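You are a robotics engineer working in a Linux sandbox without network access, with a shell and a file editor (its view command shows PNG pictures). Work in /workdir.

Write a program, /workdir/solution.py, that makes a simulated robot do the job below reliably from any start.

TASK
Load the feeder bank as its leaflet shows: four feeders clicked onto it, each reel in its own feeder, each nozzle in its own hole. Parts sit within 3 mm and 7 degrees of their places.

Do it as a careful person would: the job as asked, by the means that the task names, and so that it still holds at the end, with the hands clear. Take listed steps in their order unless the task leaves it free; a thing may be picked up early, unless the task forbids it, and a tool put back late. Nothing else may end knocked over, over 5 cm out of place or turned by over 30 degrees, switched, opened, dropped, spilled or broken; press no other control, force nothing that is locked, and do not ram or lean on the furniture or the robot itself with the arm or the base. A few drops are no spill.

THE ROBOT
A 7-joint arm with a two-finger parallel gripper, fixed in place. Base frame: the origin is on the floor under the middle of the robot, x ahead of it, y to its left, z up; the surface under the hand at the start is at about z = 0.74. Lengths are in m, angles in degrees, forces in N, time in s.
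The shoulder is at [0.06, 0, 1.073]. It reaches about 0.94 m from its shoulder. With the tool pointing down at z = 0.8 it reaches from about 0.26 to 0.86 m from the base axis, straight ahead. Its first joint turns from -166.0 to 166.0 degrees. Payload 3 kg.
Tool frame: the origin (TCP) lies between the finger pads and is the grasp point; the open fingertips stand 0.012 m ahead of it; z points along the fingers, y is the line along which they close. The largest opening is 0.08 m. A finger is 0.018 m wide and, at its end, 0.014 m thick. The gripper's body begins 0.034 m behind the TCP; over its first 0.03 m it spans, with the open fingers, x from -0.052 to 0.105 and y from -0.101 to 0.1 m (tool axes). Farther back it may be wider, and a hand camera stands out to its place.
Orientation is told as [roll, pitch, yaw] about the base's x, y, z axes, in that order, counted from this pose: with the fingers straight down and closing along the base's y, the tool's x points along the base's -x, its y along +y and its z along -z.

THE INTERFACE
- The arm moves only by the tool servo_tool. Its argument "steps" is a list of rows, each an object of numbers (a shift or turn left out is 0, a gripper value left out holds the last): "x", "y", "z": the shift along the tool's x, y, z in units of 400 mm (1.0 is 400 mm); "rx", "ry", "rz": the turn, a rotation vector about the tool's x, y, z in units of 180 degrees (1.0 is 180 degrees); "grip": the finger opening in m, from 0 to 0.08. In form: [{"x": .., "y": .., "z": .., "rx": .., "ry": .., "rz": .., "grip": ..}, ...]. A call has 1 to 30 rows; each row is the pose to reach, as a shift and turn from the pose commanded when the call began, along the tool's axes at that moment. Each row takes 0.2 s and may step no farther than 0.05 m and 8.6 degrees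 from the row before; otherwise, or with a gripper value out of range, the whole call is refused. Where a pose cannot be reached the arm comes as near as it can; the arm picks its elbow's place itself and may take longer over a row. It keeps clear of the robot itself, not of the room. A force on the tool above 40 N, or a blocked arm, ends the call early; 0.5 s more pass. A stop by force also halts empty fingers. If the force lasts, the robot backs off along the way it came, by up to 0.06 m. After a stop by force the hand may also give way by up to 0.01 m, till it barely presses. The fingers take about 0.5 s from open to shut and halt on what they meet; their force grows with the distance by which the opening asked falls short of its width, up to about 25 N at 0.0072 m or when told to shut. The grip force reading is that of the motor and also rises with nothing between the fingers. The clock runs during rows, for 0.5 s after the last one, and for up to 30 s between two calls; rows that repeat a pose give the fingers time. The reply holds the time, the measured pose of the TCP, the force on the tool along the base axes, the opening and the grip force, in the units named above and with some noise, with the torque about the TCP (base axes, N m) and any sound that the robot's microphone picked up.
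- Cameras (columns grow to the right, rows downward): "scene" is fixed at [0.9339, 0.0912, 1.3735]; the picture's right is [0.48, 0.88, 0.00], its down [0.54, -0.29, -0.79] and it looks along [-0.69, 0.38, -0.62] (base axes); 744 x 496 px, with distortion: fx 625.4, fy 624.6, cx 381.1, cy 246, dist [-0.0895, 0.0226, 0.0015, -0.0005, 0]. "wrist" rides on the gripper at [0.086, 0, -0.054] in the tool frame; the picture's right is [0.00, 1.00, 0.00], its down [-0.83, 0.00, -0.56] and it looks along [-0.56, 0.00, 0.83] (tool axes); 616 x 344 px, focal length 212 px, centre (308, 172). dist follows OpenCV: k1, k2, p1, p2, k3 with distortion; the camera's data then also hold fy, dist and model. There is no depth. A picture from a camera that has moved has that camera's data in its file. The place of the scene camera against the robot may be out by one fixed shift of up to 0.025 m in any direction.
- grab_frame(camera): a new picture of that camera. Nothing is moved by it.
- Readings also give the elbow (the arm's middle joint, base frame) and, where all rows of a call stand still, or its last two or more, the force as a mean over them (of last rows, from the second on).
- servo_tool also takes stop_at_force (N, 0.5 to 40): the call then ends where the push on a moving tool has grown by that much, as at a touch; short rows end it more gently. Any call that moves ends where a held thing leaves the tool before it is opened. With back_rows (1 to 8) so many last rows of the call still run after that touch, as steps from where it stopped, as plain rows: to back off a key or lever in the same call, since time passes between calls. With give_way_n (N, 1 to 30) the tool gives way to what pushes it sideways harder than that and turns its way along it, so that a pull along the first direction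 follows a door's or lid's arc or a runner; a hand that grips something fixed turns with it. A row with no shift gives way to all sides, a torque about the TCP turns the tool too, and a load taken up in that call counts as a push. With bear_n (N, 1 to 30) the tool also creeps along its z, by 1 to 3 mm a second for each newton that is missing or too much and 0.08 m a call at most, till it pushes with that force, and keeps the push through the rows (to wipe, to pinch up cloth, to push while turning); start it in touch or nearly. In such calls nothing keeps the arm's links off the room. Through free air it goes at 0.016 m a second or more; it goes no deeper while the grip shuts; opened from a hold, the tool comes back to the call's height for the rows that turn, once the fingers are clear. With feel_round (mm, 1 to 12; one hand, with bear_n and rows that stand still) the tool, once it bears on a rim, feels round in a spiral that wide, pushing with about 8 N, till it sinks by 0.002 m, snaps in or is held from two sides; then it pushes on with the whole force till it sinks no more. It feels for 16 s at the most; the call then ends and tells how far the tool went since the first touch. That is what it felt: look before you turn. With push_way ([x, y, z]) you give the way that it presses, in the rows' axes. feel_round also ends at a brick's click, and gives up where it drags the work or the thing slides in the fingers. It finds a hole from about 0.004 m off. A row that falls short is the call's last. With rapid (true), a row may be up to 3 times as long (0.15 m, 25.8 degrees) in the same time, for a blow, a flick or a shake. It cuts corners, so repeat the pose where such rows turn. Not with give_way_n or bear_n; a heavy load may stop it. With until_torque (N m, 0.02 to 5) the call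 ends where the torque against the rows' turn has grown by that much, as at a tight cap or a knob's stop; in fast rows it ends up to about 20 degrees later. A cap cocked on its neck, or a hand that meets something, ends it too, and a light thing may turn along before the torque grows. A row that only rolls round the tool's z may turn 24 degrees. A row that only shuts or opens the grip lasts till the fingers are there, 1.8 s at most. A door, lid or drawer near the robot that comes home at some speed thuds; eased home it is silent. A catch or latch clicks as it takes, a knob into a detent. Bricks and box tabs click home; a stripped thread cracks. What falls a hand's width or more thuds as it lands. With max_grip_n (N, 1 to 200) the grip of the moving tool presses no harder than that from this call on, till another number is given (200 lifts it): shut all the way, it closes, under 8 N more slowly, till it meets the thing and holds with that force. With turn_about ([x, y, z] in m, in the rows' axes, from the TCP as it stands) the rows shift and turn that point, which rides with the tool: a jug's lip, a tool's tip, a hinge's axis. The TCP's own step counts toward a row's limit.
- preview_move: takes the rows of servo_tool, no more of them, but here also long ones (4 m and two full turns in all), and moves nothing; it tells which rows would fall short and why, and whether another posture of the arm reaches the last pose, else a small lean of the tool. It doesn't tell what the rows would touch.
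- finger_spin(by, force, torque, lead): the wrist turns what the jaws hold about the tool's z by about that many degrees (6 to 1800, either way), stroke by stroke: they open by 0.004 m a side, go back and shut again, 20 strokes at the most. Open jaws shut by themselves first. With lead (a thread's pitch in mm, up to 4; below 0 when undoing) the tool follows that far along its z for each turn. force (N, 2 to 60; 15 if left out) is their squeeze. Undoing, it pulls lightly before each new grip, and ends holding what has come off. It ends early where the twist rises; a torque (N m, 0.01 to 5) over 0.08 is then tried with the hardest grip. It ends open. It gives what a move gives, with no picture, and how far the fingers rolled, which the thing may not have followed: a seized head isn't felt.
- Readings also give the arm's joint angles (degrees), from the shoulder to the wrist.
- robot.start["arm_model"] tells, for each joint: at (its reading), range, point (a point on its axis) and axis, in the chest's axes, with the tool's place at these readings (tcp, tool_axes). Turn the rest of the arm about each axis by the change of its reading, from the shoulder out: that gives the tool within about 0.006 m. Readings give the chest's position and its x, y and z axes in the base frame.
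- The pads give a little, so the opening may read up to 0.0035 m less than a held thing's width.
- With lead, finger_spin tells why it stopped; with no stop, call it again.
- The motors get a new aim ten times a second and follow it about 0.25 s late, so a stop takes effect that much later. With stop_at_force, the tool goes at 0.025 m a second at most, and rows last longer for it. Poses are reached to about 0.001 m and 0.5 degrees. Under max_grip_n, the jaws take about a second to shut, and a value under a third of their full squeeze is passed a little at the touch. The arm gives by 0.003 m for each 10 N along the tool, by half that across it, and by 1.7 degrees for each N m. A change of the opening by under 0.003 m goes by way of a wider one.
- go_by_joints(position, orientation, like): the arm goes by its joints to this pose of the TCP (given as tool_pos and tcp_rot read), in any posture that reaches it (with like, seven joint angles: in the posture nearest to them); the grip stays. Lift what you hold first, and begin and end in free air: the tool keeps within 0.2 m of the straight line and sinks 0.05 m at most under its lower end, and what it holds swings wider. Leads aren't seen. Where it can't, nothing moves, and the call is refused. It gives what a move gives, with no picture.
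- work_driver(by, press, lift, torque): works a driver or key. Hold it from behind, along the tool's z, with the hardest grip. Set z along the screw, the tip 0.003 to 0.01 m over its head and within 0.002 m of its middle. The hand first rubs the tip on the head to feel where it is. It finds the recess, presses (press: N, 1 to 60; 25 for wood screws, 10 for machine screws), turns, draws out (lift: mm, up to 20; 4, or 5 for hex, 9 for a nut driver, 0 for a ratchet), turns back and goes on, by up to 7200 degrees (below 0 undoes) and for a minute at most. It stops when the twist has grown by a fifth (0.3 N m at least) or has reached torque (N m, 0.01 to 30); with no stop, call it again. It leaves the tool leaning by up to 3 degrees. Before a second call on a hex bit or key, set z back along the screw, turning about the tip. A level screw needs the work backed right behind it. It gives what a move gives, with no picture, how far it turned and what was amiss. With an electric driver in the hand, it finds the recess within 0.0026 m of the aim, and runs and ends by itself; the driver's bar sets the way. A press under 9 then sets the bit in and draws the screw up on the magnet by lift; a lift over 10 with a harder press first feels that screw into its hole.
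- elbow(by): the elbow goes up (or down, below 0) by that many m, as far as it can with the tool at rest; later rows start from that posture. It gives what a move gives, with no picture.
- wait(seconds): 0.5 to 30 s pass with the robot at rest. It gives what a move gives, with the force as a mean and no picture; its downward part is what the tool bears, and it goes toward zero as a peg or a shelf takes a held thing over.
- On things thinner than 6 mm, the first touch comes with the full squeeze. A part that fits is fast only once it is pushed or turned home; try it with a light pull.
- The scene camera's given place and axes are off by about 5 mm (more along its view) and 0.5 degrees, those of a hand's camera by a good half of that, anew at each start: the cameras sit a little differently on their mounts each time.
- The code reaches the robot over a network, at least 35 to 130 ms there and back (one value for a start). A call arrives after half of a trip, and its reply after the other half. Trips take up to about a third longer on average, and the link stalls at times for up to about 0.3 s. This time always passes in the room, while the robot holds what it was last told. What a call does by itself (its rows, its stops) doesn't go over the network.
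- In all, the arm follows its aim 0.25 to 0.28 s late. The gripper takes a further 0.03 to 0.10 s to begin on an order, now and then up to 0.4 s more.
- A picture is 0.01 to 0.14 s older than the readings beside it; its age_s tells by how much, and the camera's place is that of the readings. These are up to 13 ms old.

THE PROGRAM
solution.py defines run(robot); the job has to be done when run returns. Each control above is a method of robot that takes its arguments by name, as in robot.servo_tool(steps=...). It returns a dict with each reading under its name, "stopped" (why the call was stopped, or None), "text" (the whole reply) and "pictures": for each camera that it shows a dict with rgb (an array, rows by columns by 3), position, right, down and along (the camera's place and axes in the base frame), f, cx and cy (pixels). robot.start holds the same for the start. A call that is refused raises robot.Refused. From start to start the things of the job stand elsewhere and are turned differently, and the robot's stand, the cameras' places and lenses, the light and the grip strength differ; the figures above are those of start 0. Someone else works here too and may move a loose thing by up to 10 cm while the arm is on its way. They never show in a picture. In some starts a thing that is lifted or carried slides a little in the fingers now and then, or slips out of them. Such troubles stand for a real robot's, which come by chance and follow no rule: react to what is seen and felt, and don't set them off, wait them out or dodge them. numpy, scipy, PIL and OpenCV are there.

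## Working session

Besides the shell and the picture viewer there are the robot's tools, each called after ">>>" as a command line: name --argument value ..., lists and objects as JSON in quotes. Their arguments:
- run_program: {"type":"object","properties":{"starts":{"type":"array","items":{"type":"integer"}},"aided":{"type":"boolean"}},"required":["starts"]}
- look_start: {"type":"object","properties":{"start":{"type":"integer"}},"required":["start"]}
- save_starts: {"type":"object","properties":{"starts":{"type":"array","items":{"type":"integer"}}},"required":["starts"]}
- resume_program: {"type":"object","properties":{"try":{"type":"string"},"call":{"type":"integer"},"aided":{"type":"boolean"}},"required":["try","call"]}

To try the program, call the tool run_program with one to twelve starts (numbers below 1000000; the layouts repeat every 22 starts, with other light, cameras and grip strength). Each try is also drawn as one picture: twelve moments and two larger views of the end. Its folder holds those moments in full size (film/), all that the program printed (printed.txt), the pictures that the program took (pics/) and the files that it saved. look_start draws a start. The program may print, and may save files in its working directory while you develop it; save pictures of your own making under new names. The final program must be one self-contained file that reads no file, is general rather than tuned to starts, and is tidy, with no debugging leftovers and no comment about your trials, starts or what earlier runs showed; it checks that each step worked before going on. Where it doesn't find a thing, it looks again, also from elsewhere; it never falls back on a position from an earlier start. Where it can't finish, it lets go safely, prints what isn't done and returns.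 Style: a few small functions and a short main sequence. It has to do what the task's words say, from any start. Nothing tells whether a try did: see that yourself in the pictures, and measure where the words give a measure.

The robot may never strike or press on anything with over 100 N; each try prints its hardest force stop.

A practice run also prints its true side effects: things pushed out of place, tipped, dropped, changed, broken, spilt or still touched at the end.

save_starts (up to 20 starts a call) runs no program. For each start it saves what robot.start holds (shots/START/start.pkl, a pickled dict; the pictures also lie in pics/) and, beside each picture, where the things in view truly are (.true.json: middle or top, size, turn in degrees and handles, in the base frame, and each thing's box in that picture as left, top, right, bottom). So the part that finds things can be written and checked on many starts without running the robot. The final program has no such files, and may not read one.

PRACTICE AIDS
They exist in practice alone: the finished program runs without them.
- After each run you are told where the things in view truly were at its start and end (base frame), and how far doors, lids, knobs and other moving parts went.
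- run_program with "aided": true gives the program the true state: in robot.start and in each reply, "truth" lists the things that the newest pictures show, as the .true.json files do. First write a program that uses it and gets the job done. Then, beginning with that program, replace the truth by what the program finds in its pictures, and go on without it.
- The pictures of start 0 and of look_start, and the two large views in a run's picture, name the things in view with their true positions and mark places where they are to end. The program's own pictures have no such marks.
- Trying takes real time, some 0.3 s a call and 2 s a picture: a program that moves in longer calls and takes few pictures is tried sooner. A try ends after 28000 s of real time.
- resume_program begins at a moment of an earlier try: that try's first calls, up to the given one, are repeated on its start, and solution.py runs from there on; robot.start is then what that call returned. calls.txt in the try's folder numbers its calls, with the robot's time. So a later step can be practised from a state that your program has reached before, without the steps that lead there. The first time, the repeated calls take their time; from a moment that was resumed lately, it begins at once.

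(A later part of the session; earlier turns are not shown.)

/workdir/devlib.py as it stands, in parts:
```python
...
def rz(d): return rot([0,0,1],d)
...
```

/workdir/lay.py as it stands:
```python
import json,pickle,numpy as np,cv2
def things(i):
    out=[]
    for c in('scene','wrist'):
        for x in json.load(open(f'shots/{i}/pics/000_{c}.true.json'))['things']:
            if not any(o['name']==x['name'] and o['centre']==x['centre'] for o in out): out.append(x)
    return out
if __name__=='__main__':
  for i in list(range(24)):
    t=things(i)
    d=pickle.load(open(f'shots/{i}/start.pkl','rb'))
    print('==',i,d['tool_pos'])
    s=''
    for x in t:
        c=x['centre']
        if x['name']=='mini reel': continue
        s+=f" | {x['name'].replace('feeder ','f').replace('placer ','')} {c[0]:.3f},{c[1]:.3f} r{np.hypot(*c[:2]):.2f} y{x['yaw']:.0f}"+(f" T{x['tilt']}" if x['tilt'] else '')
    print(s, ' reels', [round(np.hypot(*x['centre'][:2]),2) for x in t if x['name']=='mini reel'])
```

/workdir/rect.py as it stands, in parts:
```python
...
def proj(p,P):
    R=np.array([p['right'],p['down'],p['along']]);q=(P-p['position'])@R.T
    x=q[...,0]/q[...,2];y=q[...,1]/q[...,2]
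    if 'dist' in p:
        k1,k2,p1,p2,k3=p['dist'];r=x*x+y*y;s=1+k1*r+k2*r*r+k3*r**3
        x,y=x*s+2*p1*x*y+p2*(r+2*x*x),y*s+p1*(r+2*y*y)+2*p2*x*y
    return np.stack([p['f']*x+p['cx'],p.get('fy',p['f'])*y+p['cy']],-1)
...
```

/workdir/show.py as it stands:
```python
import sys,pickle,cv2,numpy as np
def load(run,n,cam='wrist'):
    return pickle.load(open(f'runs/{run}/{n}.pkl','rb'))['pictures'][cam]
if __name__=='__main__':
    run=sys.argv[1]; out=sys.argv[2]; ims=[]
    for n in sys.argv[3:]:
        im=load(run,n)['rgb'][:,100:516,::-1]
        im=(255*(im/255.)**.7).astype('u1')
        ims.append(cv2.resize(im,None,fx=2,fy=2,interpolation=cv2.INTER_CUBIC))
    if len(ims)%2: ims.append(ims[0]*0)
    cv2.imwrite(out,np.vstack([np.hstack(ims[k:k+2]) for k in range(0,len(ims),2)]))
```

View /workdir/v/a.png

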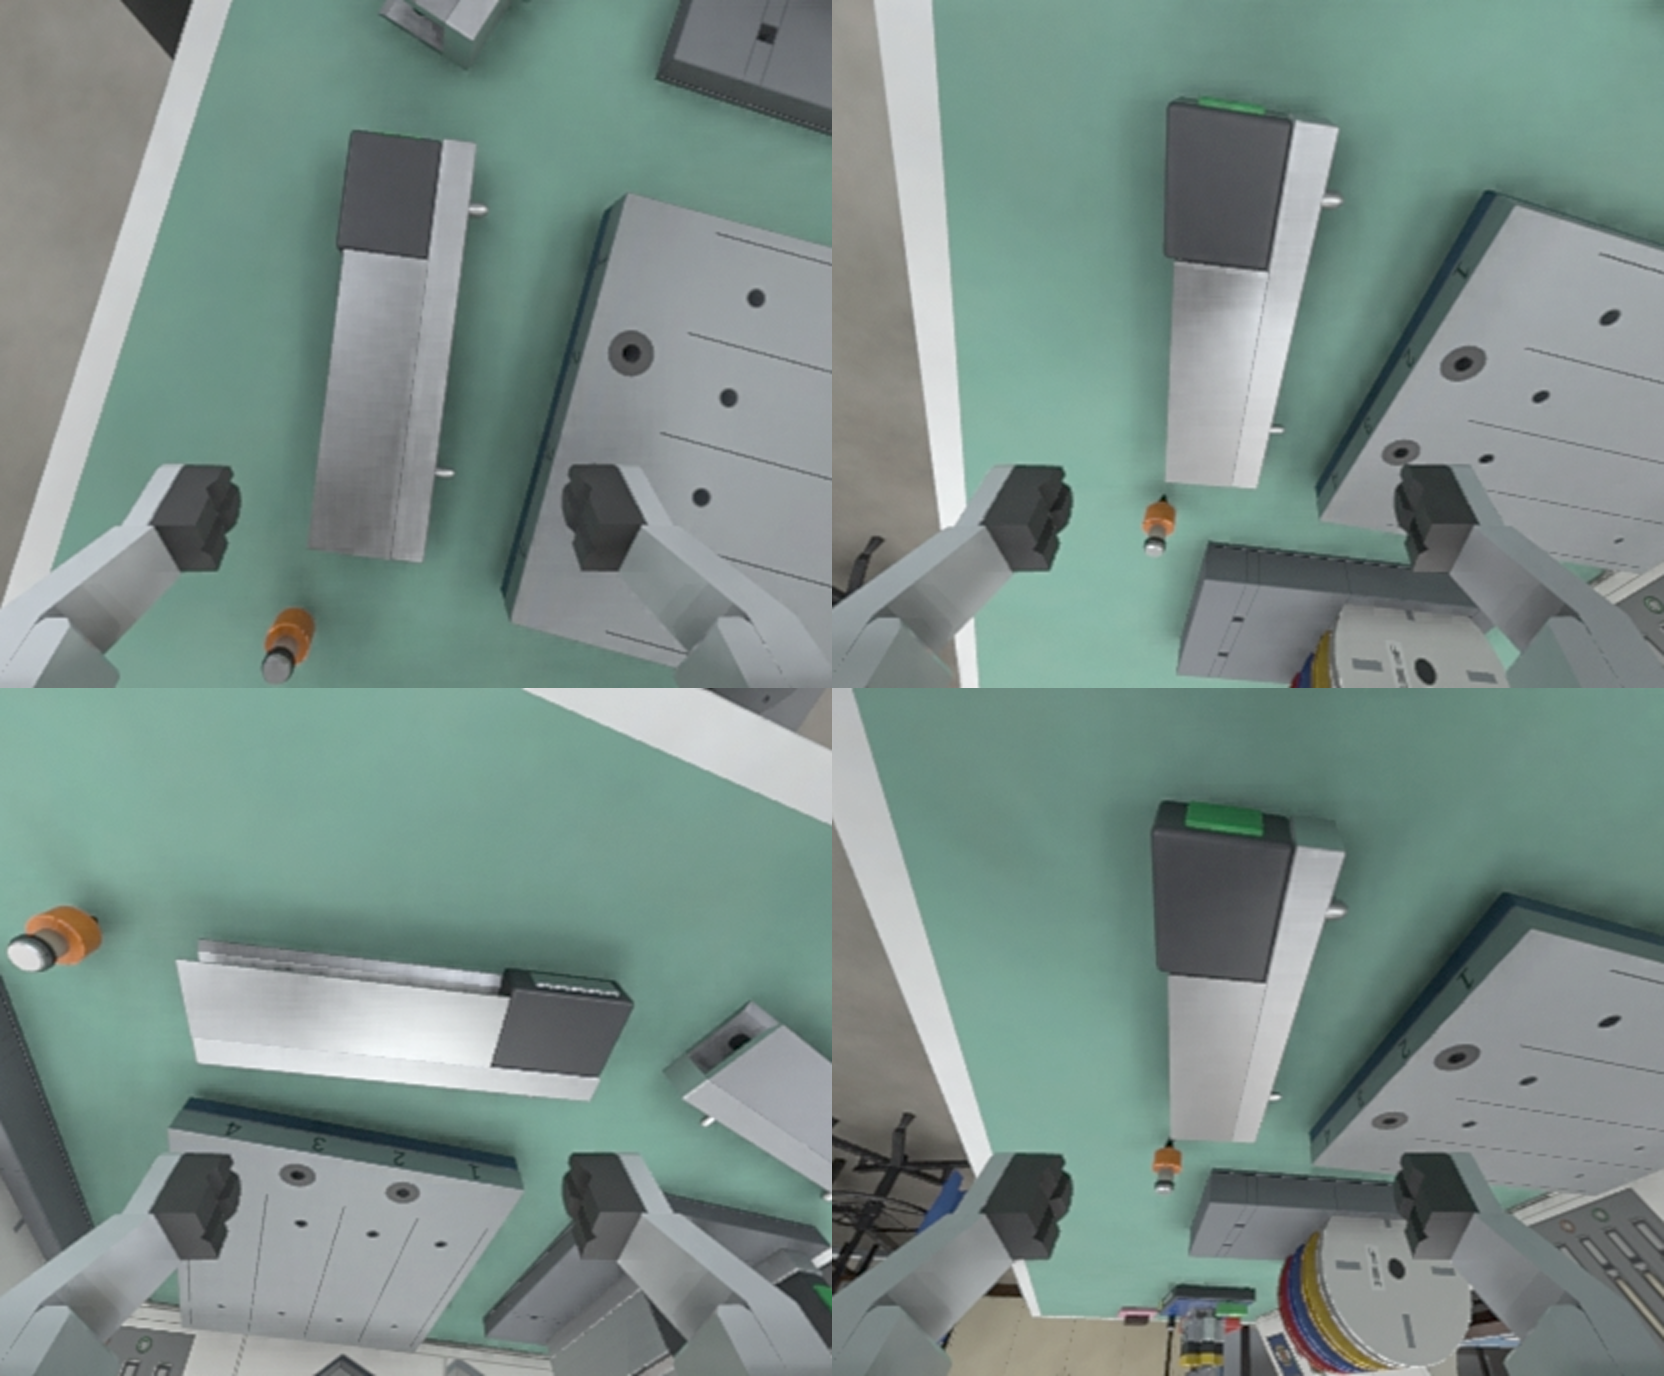

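View /workdir/v/b.png

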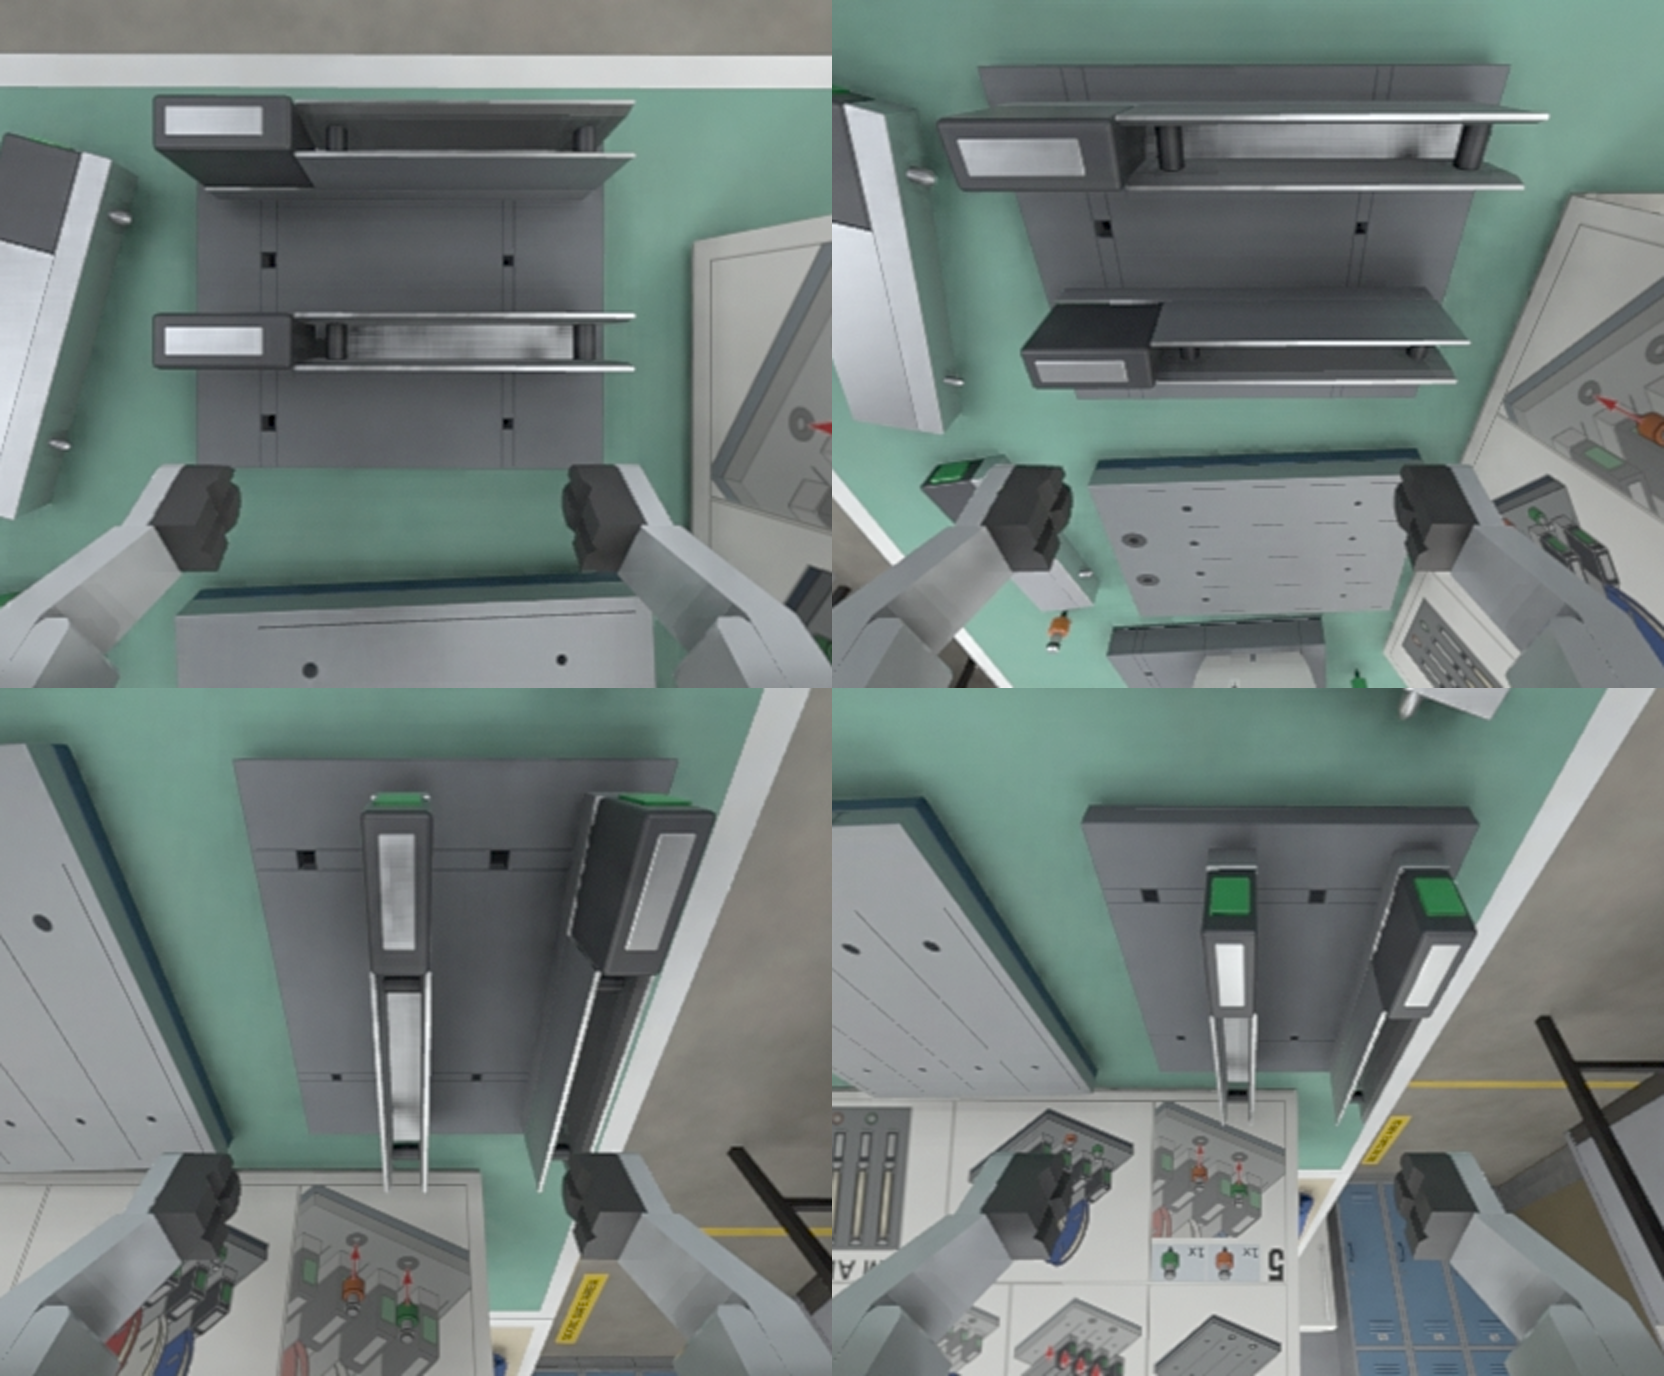

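View /workdir/v/c.png

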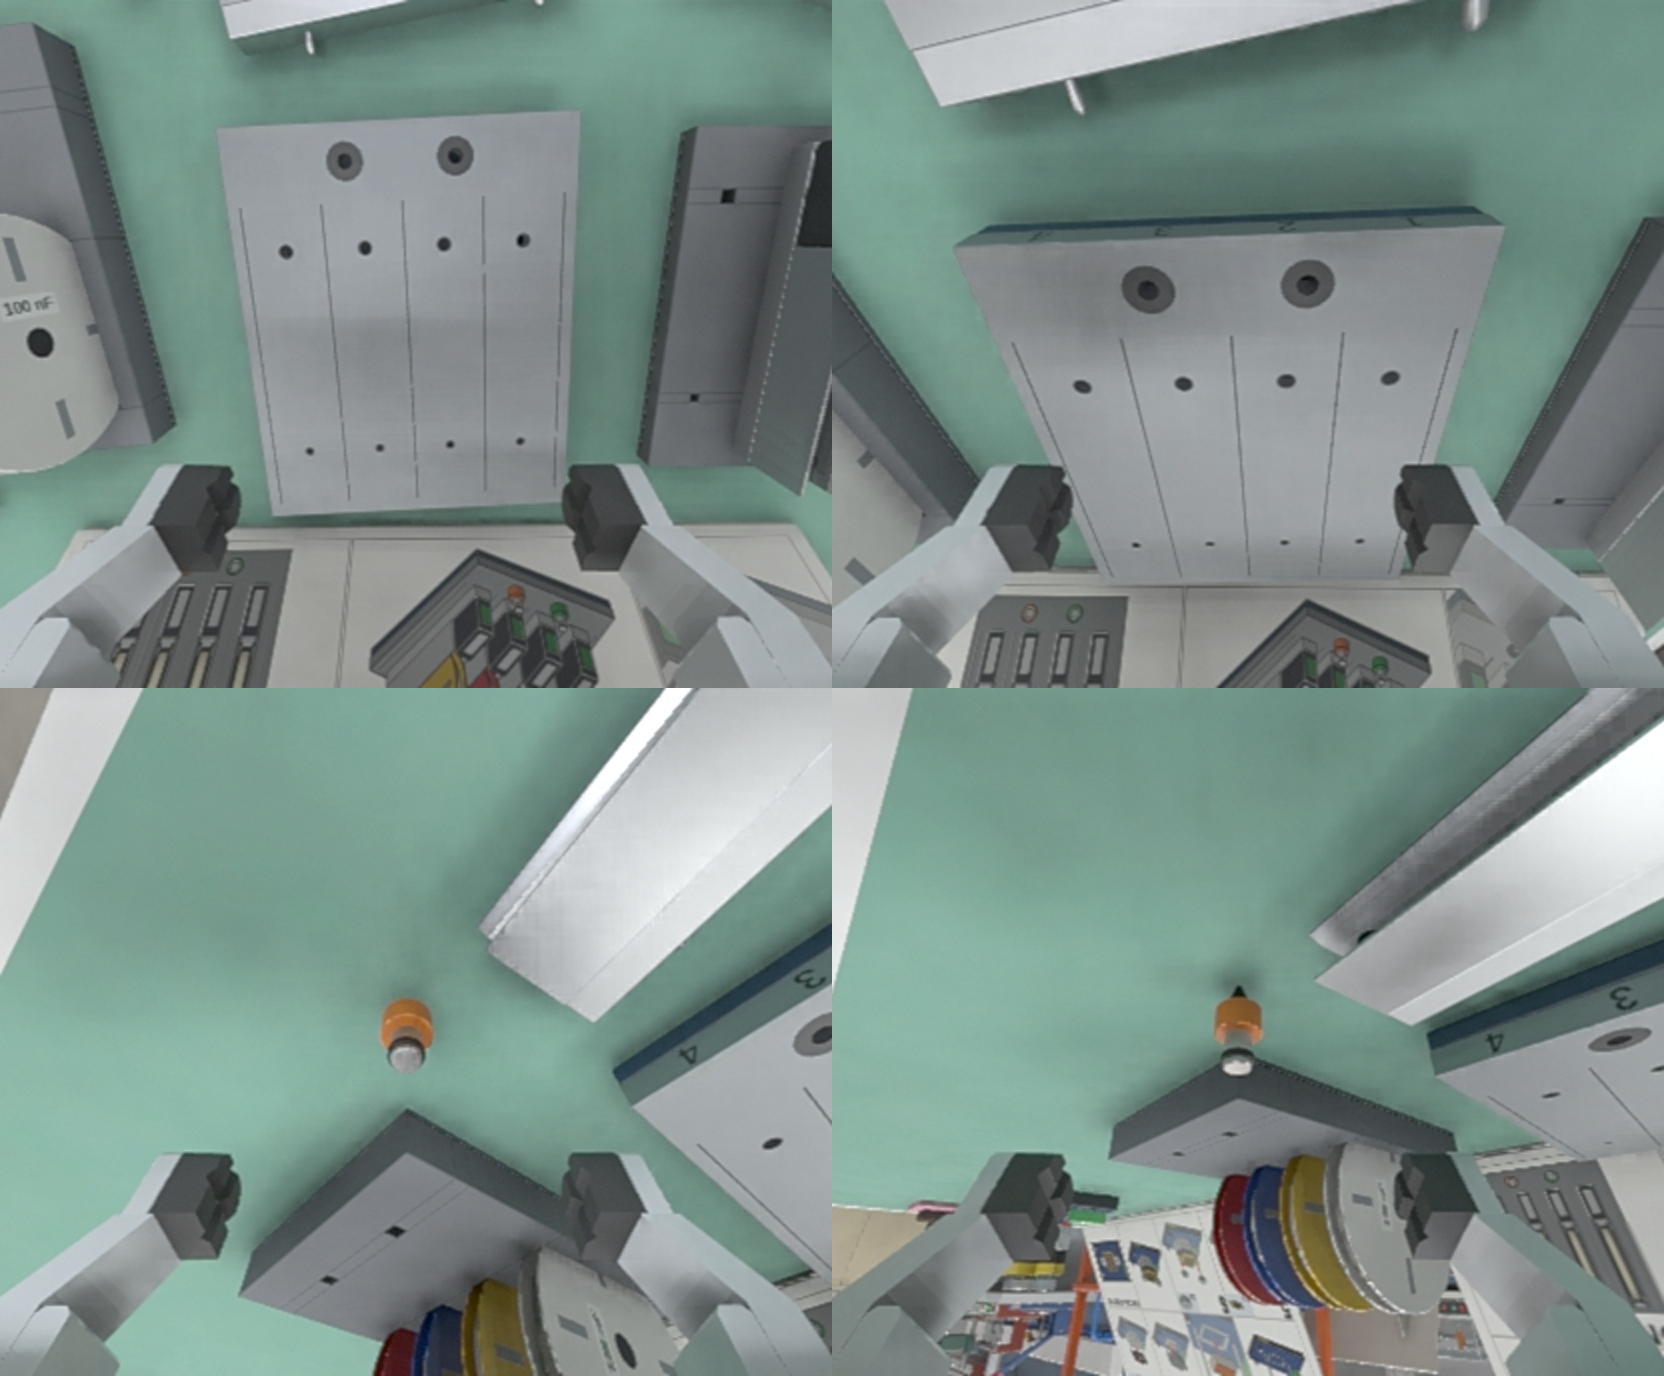

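View /workdir/v/d.png

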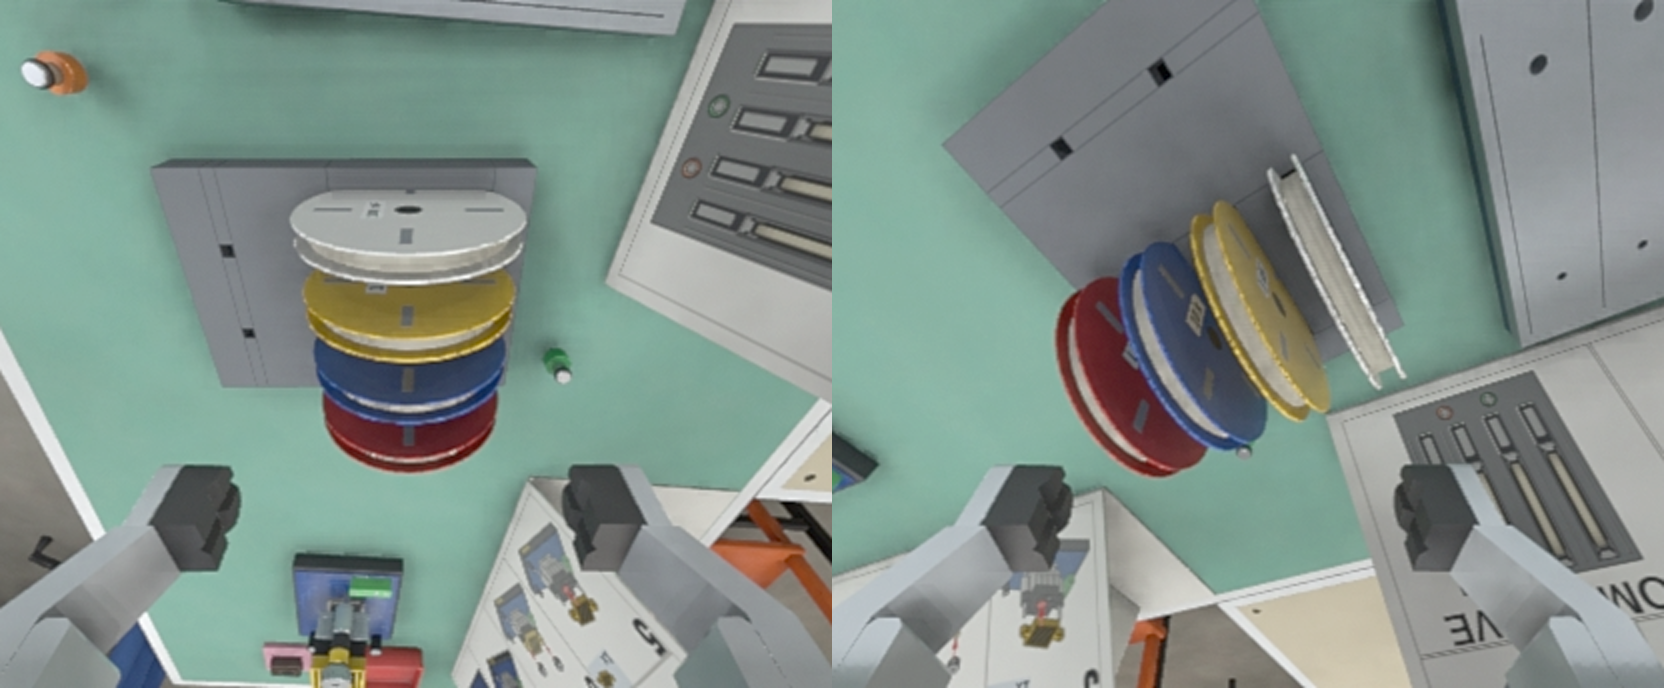

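```bash
cd /workdir; cat > meas.py <<'E'
import numpy as np,cv2
from show import load
from rect import proj
from devlib import rz
from scipy.optimize import least_squares
from scipy.spatial.transform import Rotation as Rot
run='004_start1'
def ortho(p,o,ex,ey,xr,yr,s=.00025):
    u,v=np.meshgrid(np.arange(*xr,s),np.arange(yr[1],yr[0],-s))
    m=proj(p,np.array(o)+u[...,None]*ex+v[...,None]*ey).astype('f4')
    return cv2.remap(p['rgb'],m,None,cv2.INTER_CUBIC)
def corr(p,c):
    R=np.array([p['right'],p['down'],p['along']]).T
    U,_,V=np.linalg.svd(R);R=U@V
    q=dict(p);q['position']=p['position']+R@c[:3];R=R@Rot.from_rotvec(c[3:6]).as_matrix()
    q['right'],q['down'],q['along']=R.T
    if len(c)>6: q['f']=p['f']*(1+c[6])
    return q
def holes(g):
    px,y1,y2,nx,ny=g
    return np.array([[(k-1.5)*px,y,0] for y in(y1,y2) for k in range(4)]+[[-nx,ny,0],[nx,ny,0]])
def blob(p,uv,r):
    g=p['rgb'].astype('f4').mean(2)
    for _ in range(5):
        x,y=np.round(uv).astype(int)
        if not(r<x<616-r-1 and r<y<344-r-1): return None
        w=g[y-r:y+r+1,x-r:x+r+1];bg=np.percentile(w,75);d=np.clip(bg*.85-w,0,bg*.25)
        if d.sum()<5: return None
        Y,X=np.mgrid[y-r:y+r+1,x-r:x+r+1];d=d*((X-uv[0])**2+(Y-uv[1])**2<r*r)
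        if d.sum()<5: return None
        uv=np.array([(d*X).sum(),(d*Y).sum()])/d.sum()
    return uv
if __name__=='__main__':
    R=rz(-42);o=np.array([.612,.143,.762])
    ims=[ortho(load(run,n),o,R[:,0],R[:,1],(-.09,.09),(-.105,.105),.00033) for n in('b0','b1','b2')]
    cv2.imwrite('v/a.png',np.hstack(ims)[...,::-1])
    for im in ims[:1]:
        g=im.mean(2);n,l,st,c=cv2.connectedComponentsWithStats((g<.65*np.median(g[200:400,200:350])).astype('u1'))
        for s,cc in zip(st,c):
            if 60<s[4]<4000: print(np.round([-90+cc[0]*.33,105-cc[1]*.33],1),s[2:4]*.33)
E
python3 meas.py
```

```text
[-48.6  57.3] [3.96 3.96]
[-12.9  57. ] [3.96 3.96]
[22.9 56.8] [3.96 3.63]
[58.8 56.7] [3.63 3.63]
[-49.3 -42.1] [5.94 5.94]
[-13.6 -42.4] [5.94 5.94]
[ 22.2 -42.6] [5.61 5.94]
[ 58.1 -42.9] [5.94 5.94]
[-19.9 -79.2] [15.18 15.51]
[ 27.9 -79.6] [14.85 15.51]
```

View /workdir/v/a.png

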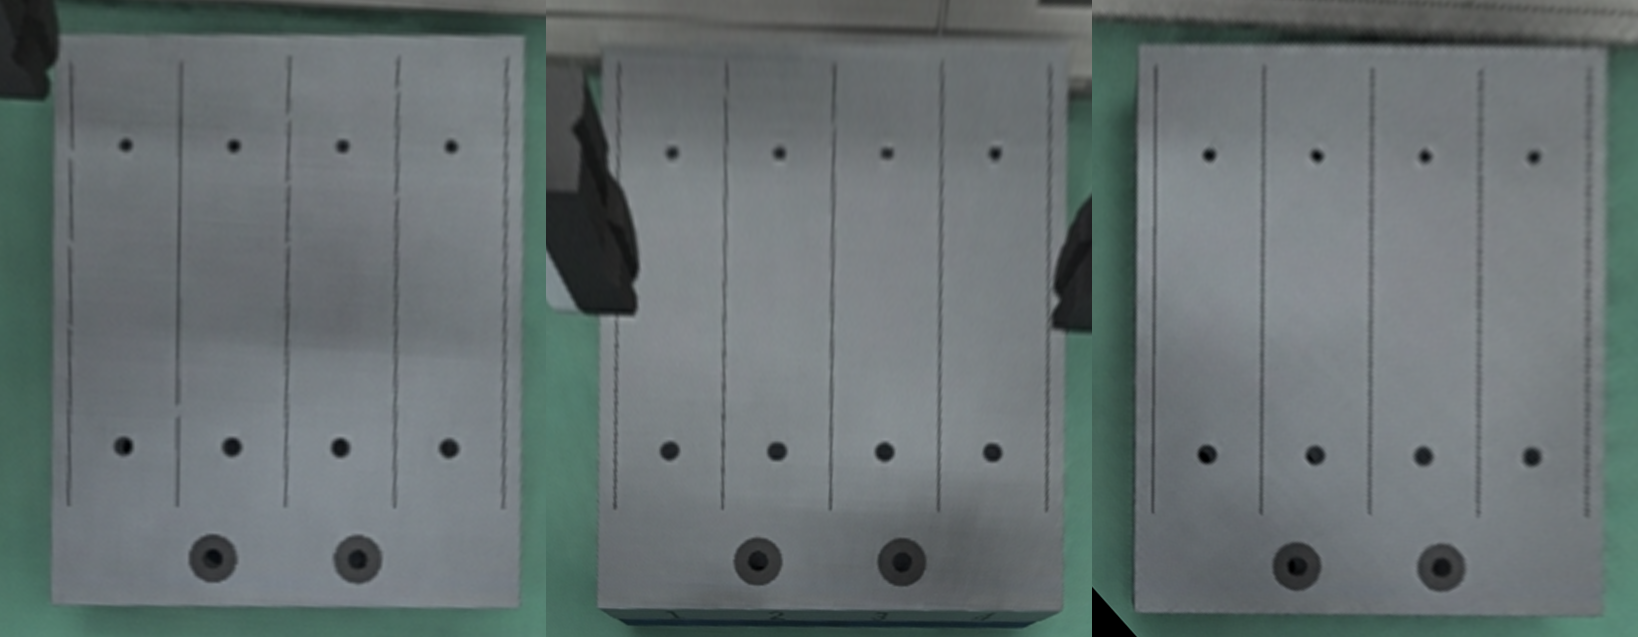

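```bash
cd /workdir; cat > meas2.py <<'E'
from meas import *
names=['b0','b1','b2','lie_top0','lie_top1','lie_top2','lie_top3','lie_top4','st0','st1','st2','st3','r1','n0']
V=[load(run,n) for n in names]
x=np.r_[.612,.143,.762,-42,np.zeros(7),.036,-.042,.058,.024,-.079]
def pts(x): return holes(x[11:])@rz(x[3]).T+x[:3]
for it in range(4):
    obs=[]
    for k,p in enumerate(V):
        if it<2 and k>2: continue
        q=corr(p,x[4:11])
        for j,P in enumerate(pts(x)):
            uv=proj(q,P);d=(P-q['position'])@q['along']
            if d<.02 or (uv[1]>225 and 70<abs(uv[0]-308)): continue
            r=int((.011 if j>7 else .009 if it==0 else .005)*212/d)+2
            b=blob(p,uv,r)
            if b is not None and (it==0 or np.linalg.norm(b-uv)<2): obs.append((k,j,b))
    def res(x):
        P=pts(x);Q=[corr(p,x[4:11]) for p in V]
        return np.r_[np.concatenate([proj(Q[k],P[j])-b for k,j,b in obs]),x[4:7]/.03,x[7:10]/.03,x[10]/.01,(x[12]+.042)/1e-4]
    s=least_squares(res,x,loss='soft_l1',f_scale=.2,x_scale=np.r_[[1e-3]*3,.1,[1e-3]*12]);x=s.x
    print(len(obs),np.median(abs(s.fun)).round(3),np.round(x[:3],4),round(x[3],2),np.round(x[4:7]*1e3,2),np.round(np.degrees(x[7:10]),2),round(x[10],4),np.round(x[11:]*1e3,2))
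r=s.fun[:-8].reshape(-1,2)
for k,n in enumerate(names):
    m=[i for i,o in enumerate(obs) if o[0]==k]
    if m: print(n,len(m),r[m].mean(0).round(2),r[m].std(0).round(2))
np.save('cal4.npy',x)
E
python3 meas2.py
```

```text
30 0.058 [0.6131 0.1431 0.7598] -42.75 [3.96 1.24 2.03] [ 0.17 -0.03  0.36] 0.0009 [ 35.82 -42.    57.55  23.97 -78.94]
30 0.033 [0.6129 0.143  0.7599] -42.56 [3.45 0.74 1.04] [0.01 0.15 0.18] 0.0002 [ 36.   -42.    58.09  24.08 -79.13]
89 0.127 [0.6128 0.1432 0.761 ] -42.45 [3.73 1.8  0.99] [0.23 0.12 0.05] -0.0043 [ 35.95 -42.    57.86  24.01 -79.1 ]
89 0.127 [0.6128 0.1432 0.761 ] -42.44 [3.73 1.86 0.94] [0.25 0.12 0.05] -0.0041 [ 35.94 -42.    57.86  24.   -79.1 ]
b0 10 [ 0.11 -0.09] [0.09 0.1 ]
b1 10 [-0.09  0.18] [0.08 0.17]
b2 10 [-0.04  0.12] [0.09 0.08]
lie_top0 4 [0.2  0.26] [0.12 0.11]
lie_top1 3 [ 0.2  -0.03] [0.14 0.06]
lie_top2 5 [-0.08 -0.17] [0.13 0.13]
lie_top3 6 [ 0.1  -0.12] [0.25 0.5 ]
lie_top4 7 [-0.09  0.09] [0.53 0.47]
st1 10 [ 0.02 -0.18] [0.09 0.13]
st2 8 [ 0.18 -0.07] [0.25 0.17]
st3 9 [-0.17  0.17] [0.12 0.26]
r1 5 [0.19 0.07] [0.05 0.03]
n0 2 [-0.25 -0.28] [0.31 0.1 ]
```

```bash
cd /workdir; cat > meas3.py <<'E'
from meas import *
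x=np.load('cal4.npy');c=x[4:11]
def grid(im,xr,yr,s):
    im=(255*(im[...,::-1]/255.)**.7).astype('u1').copy()
    for v in np.arange(np.ceil(xr[0]*100)*10,xr[1]*1000,10):
        u=int(round((v/1000-xr[0])/s));cv2.line(im,(u,0),(u,14),(0,0,255),1);cv2.putText(im,f'{v:.0f}',(u+2,24),0,.4,(0,0,255))
    for v in np.arange(np.ceil(yr[0]*100)*10,yr[1]*1000,10):
        u=int(round((yr[1]-v/1000)/s));cv2.line(im,(0,u),(14,u),(0,0,255),1);cv2.putText(im,f'{v:.0f}',(16,u+4),0,.4,(0,0,255))
    return im
def prof(im,axis,lo,hi,r,s,th=6):
    g=im.astype('f4').mean(2);p=(g[lo:hi].mean(0) if axis==0 else g[::-1,lo:hi].mean(1))
    from scipy.ndimage import gaussian_filter1d as G
    d=G(p,2,order=1)/s*1e-3
    return [(round(r*1e3+i*s*1e3,1),int(d[i])) for i in range(1,len(d)-1) if abs(d[i])>th and abs(d[i])>=abs(d[i-1]) and abs(d[i])>abs(d[i+1])]
s=.000125
out=[]
R=rz(-117);xr=(-.085,.085);yr=(-.032,.032)
for n,z in(('lie_top1',.758),('lie_top2',.758),('lie_top1',.749)):
    im=ortho(corr(load(run,n),c),[.502,.030,z],R[:,1],-R[:,0],xr,yr,s);out.append(grid(im,xr,yr,s))
    print(n,z,prof(im,0,150,300,xr[0],s),'\n  ',prof(im,1,150,300,yr[0],s),'\n  ',prof(im,1,1000,1200,yr[0],s))
cv2.imwrite('v/a.png',np.vstack(out))
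out=[];R=rz(-45);yr=(-.018,.018)
for n,z in(('st0',.799),('st1',.799),('st2',.799),('st3',.799),('st0',.797),('st2',.797),('st0',.77)):
    im=ortho(corr(load(run,n),c),[.477,.266,z],R[:,1],-R[:,0],xr,yr,s);out.append(grid(im,xr,yr,s))
    print(n,z,prof(im,0,130,160,xr[0],s),'\n  ',prof(im,1,150,300,yr[0],s),'\n  ',prof(im,1,700,900,yr[0],s))
cv2.imwrite('v/b.png',np.vstack(out[:5]))
E
python3 meas3.py | sed 's/np.float64//g'
```

```text
lie_top1 0.758 [(-74.8, -15), (-73.9, -12), (-31.4, 40), (76.9, -19)] 
   [(-19.6, -8), (14.0, 45), (14.6, 44), (26.2, -33)] 
   [(-2.6, 6), (10.9, -17), (11.4, -18), (12.2, -16)]
lie_top2 0.758 [(-80.5, -6), (-78.2, -9), (-75.5, -18), (-73.5, 7), (-33.2, -6), (-31.4, 49), (-29.5, -9), (-17.1, 6), (76.4, -21)] 
   [(-19.9, -8), (12.4, -7), (14.8, 55), (26.9, -44)] 
   [(-30.9, 11), (-30.1, 11), (-29.1, 10), (-0.1, 7), (0.8, 7), (1.9, 8), (12.0, -33), (12.5, -34)]
lie_top1 0.749 [(-79.2, -14), (-78.2, -13), (-33.1, 41), (81.5, -19)] 
   [(-21.8, -6), (-21.0, -7), (14.4, 47), (27.3, -30)] 
   [(-31.2, 7), (11.8, -15), (12.5, -16), (13.2, -15)]
st0 0.799 [(-74.6, -39), (-73.6, 12), (-71.9, -8), (-70.5, 141), (-69.4, -11), (-65.1, -6), (-48.8, -6), (-43.4, 8), (-40.8, -97), (-39.4, 6), (-32.1, -21), (-24.2, 8), (-21.4, -7), (-20.1, 20), (-18.0, 8), (-16.4, -22), (-14.5, 32), (-11.1, 12), (-9.1, 6), (-5.2, 6), (-3.2, 10), (10.2, 6), (24.8, 6), (38.5, -6), (40.0, -6), (45.1, 8), (49.9, -7), (53.5, 10), (54.6, -104), (56.8, 25), (59.0, 10), (60.4, -20), (61.8, 28), (63.1, -6), (64.2, 35)] 
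   [(-9.1, -32), (-7.6, 22), (-5.8, -10), (-4.4, 128), (-3.4, -10), (2.9, 20), (3.9, -156), (5.1, 15), (7.2, -21), (8.4, 28)] 
   [(-10.5, -10), (-9.1, 107), (-7.9, -92), (-5.4, 48), (-4.4, -6), (-3.5, -7), (-2.2, 9), (-1.4, -7), (1.6, -8), (2.8, 8), (4.6, -43), (7.4, 65), (8.4, -65), (9.6, 6)]
st1 0.799 [(-74.5, -53), (-70.6, 50), (-41.9, 14), (-40.8, -64), (-33.7, 7), (-32.2, -23), (70.4, 14), (83.1, -8)] 
   [(-13.0, -12), (-8.2, -36), (-4.9, 52), (2.8, 46), (4.0, -83), (5.6, 6), (6.9, 17), (8.4, -21)] 
   [(-12.6, -13), (-8.0, -9), (-6.2, 95), (-4.9, -94), (-0.8, -16), (8.2, -8), (10.4, 135), (11.8, -158), (13.2, 19)]
st2 0.799 [(-79.2, 29), (-77.5, -22), (-76.5, 7), (-75.6, -30), (-74.6, 31), (-73.9, -10), (-70.4, 103), (-69.1, -12), (-68.1, -17), (-66.4, -7), (-65.1, -7), (-62.6, 8), (-59.2, 7), (-49.5, 8), (-45.9, 9), (-43.1, 26), (-40.9, -99), (-39.4, 6), (-32.9, -41), (-31.5, 19), (-29.6, 10), (-28.4, -18), (-27.1, 102), (-25.9, -12), (12.5, -7), (15.1, -13), (16.9, -16), (18.5, -6), (20.2, 13), (22.8, 14), (24.9, 14), (26.6, 7), (34.3, 7), (37.0, -65), (38.1, -40), (41.9, 15), (42.6, 15), (45.6, 7), (48.4, 6), (52.9, -12), (55.9, 25), (63.1, -28), (64.8, 31)] 
   [(-8.6, -13), (-7.6, 13), (-5.6, -6), (-4.4, 82), (-3.0, -10), (-2.0, -13), (4.2, -73), (5.9, 6), (7.4, -14), (8.8, 17)] 
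   [(-10.5, -6), (-8.8, 114), (-7.4, -119), (-3.9, 64), (1.8, -7), (3.0, -6), (5.9, -60), (7.5, 129), (9.0, -148), (10.8, 6)]
st3 0.799 [(-84.2, 17), (-83.2, -34), (-76.4, 27), (-73.1, -6), (-71.1, 104), (-69.4, -8), (-41.4, -82), (-39.0, 9), (-34.4, 41), (-10.4, -7), (-9.1, -7), (-7.0, -8), (0.6, 7), (2.6, 8), (4.0, 6), (11.6, -6), (14.0, -32), (21.2, -16), (27.5, 10), (28.8, 8), (33.8, 12), (35.9, 16), (68.4, -14), (71.0, -6)] 
   [(-8.6, -15), (-7.2, 17), (-4.1, 109), (2.8, 7), (4.4, -110), (6.1, 7), (7.8, -29)] 
   [(-8.8, 47), (-7.1, -54), (-3.4, 18), (5.9, -11), (7.6, 75), (9.1, -73)]
st0 0.797 [(-75.9, -39), (-74.9, 12), (-73.1, -8), (-71.6, 139), (-70.5, -11), (-66.2, -6), (-49.6, -6), (-44.1, 8), (-41.5, -96), (-32.6, -21), (-24.8, 8), (-21.9, -7), (-20.6, 20), (-18.4, 8), (-16.8, -22), (-14.9, 32), (-11.4, 12), (-9.4, 6), (-3.4, 10), (10.2, 6), (25.0, 6), (39.0, -6), (40.5, -6), (45.6, 8), (50.5, -7), (54.1, 10), (55.4, -103), (57.5, 25), (59.8, 10), (61.2, -20), (62.6, 28), (64.0, -6), (65.1, 35)] 
   [(-9.2, -31), (-7.8, 22), (-5.9, -9), (-4.5, 126), (-3.4, -9), (2.9, 21), (4.0, -152), (5.2, 15), (7.4, -21), (8.5, 27)] 
   [(-10.6, -10), (-9.2, 106), (-8.0, -90), (-5.5, 48), (-4.5, -6), (-3.5, -7), (-2.2, 9), (-1.4, -7), (1.8, -8), (2.8, 8), (4.8, -42), (7.5, 64), (8.6, -64), (9.9, 6)]
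st2 0.797 [(-79.1, 28), (-77.2, -22), (-76.2, 7), (-75.4, -30), (-74.5, 30), (-73.6, -10), (-70.1, 101), (-68.9, -12), (-67.8, -17), (-66.0, -7), (-64.8, -7), (-62.1, 8), (-58.8, 8), (-48.8, 8), (-45.1, 8), (-42.4, 26), (-40.0, -98), (-38.5, 6), (-31.9, -41), (-30.4, 19), (-28.5, 10), (-27.2, -18), (-26.0, 101), (-24.8, -12), (14.2, -7), (16.9, -13), (18.9, -15), (20.4, -6), (22.2, 13), (24.6, 13), (27.0, 13), (28.8, 7), (36.5, 7), (39.2, -65), (40.4, -39), (44.1, 15), (45.0, 15), (48.1, 7), (50.9, 6), (55.5, -12), (58.5, 25), (65.9, -27), (67.5, 31)] 
   [(-8.9, -13), (-7.9, 13), (-5.9, -6), (-4.5, 81), (-3.2, -11), (-2.1, -12), (4.2, -71), (7.4, -14), (8.8, 18)] 
   [(-10.8, -6), (-9.0, 114), (-7.6, -120), (-4.1, 63), (1.6, -7), (3.0, -6), (5.9, -62), (7.5, 129), (9.1, -146), (10.9, 6)]
st0 0.77 [(-54.5, 7), (-51.4, -82), (-49.8, 6), (-40.8, -18), (-27.8, -6), (-26.2, 17), (-23.6, 7), (-21.6, -18), (-19.4, 28), (-15.1, 11), (-12.8, 6), (-5.5, 8), (47.4, -6), (53.5, 7), (59.5, -6), (64.0, 10), (65.4, -91), (67.8, 21), (70.6, 9), (72.4, -17), (74.0, 23), (77.0, 31)] 
   [(-10.9, -21), (-9.0, 15), (-5.1, 80), (-3.9, -7), (3.9, 14), (5.0, -99), (6.6, 11), (9.1, -16), (10.6, 17)] 
   [(-12.5, -9), (-10.9, 90), (-9.4, -74), (-7.4, 18), (-6.4, 41), (-5.2, -6), (-4.0, -6), (-2.5, 9), (-1.5, -6), (2.4, -7), (3.6, 7), (5.9, -33), (7.8, -7), (9.4, 55), (10.6, -56), (12.0, 6)]
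```

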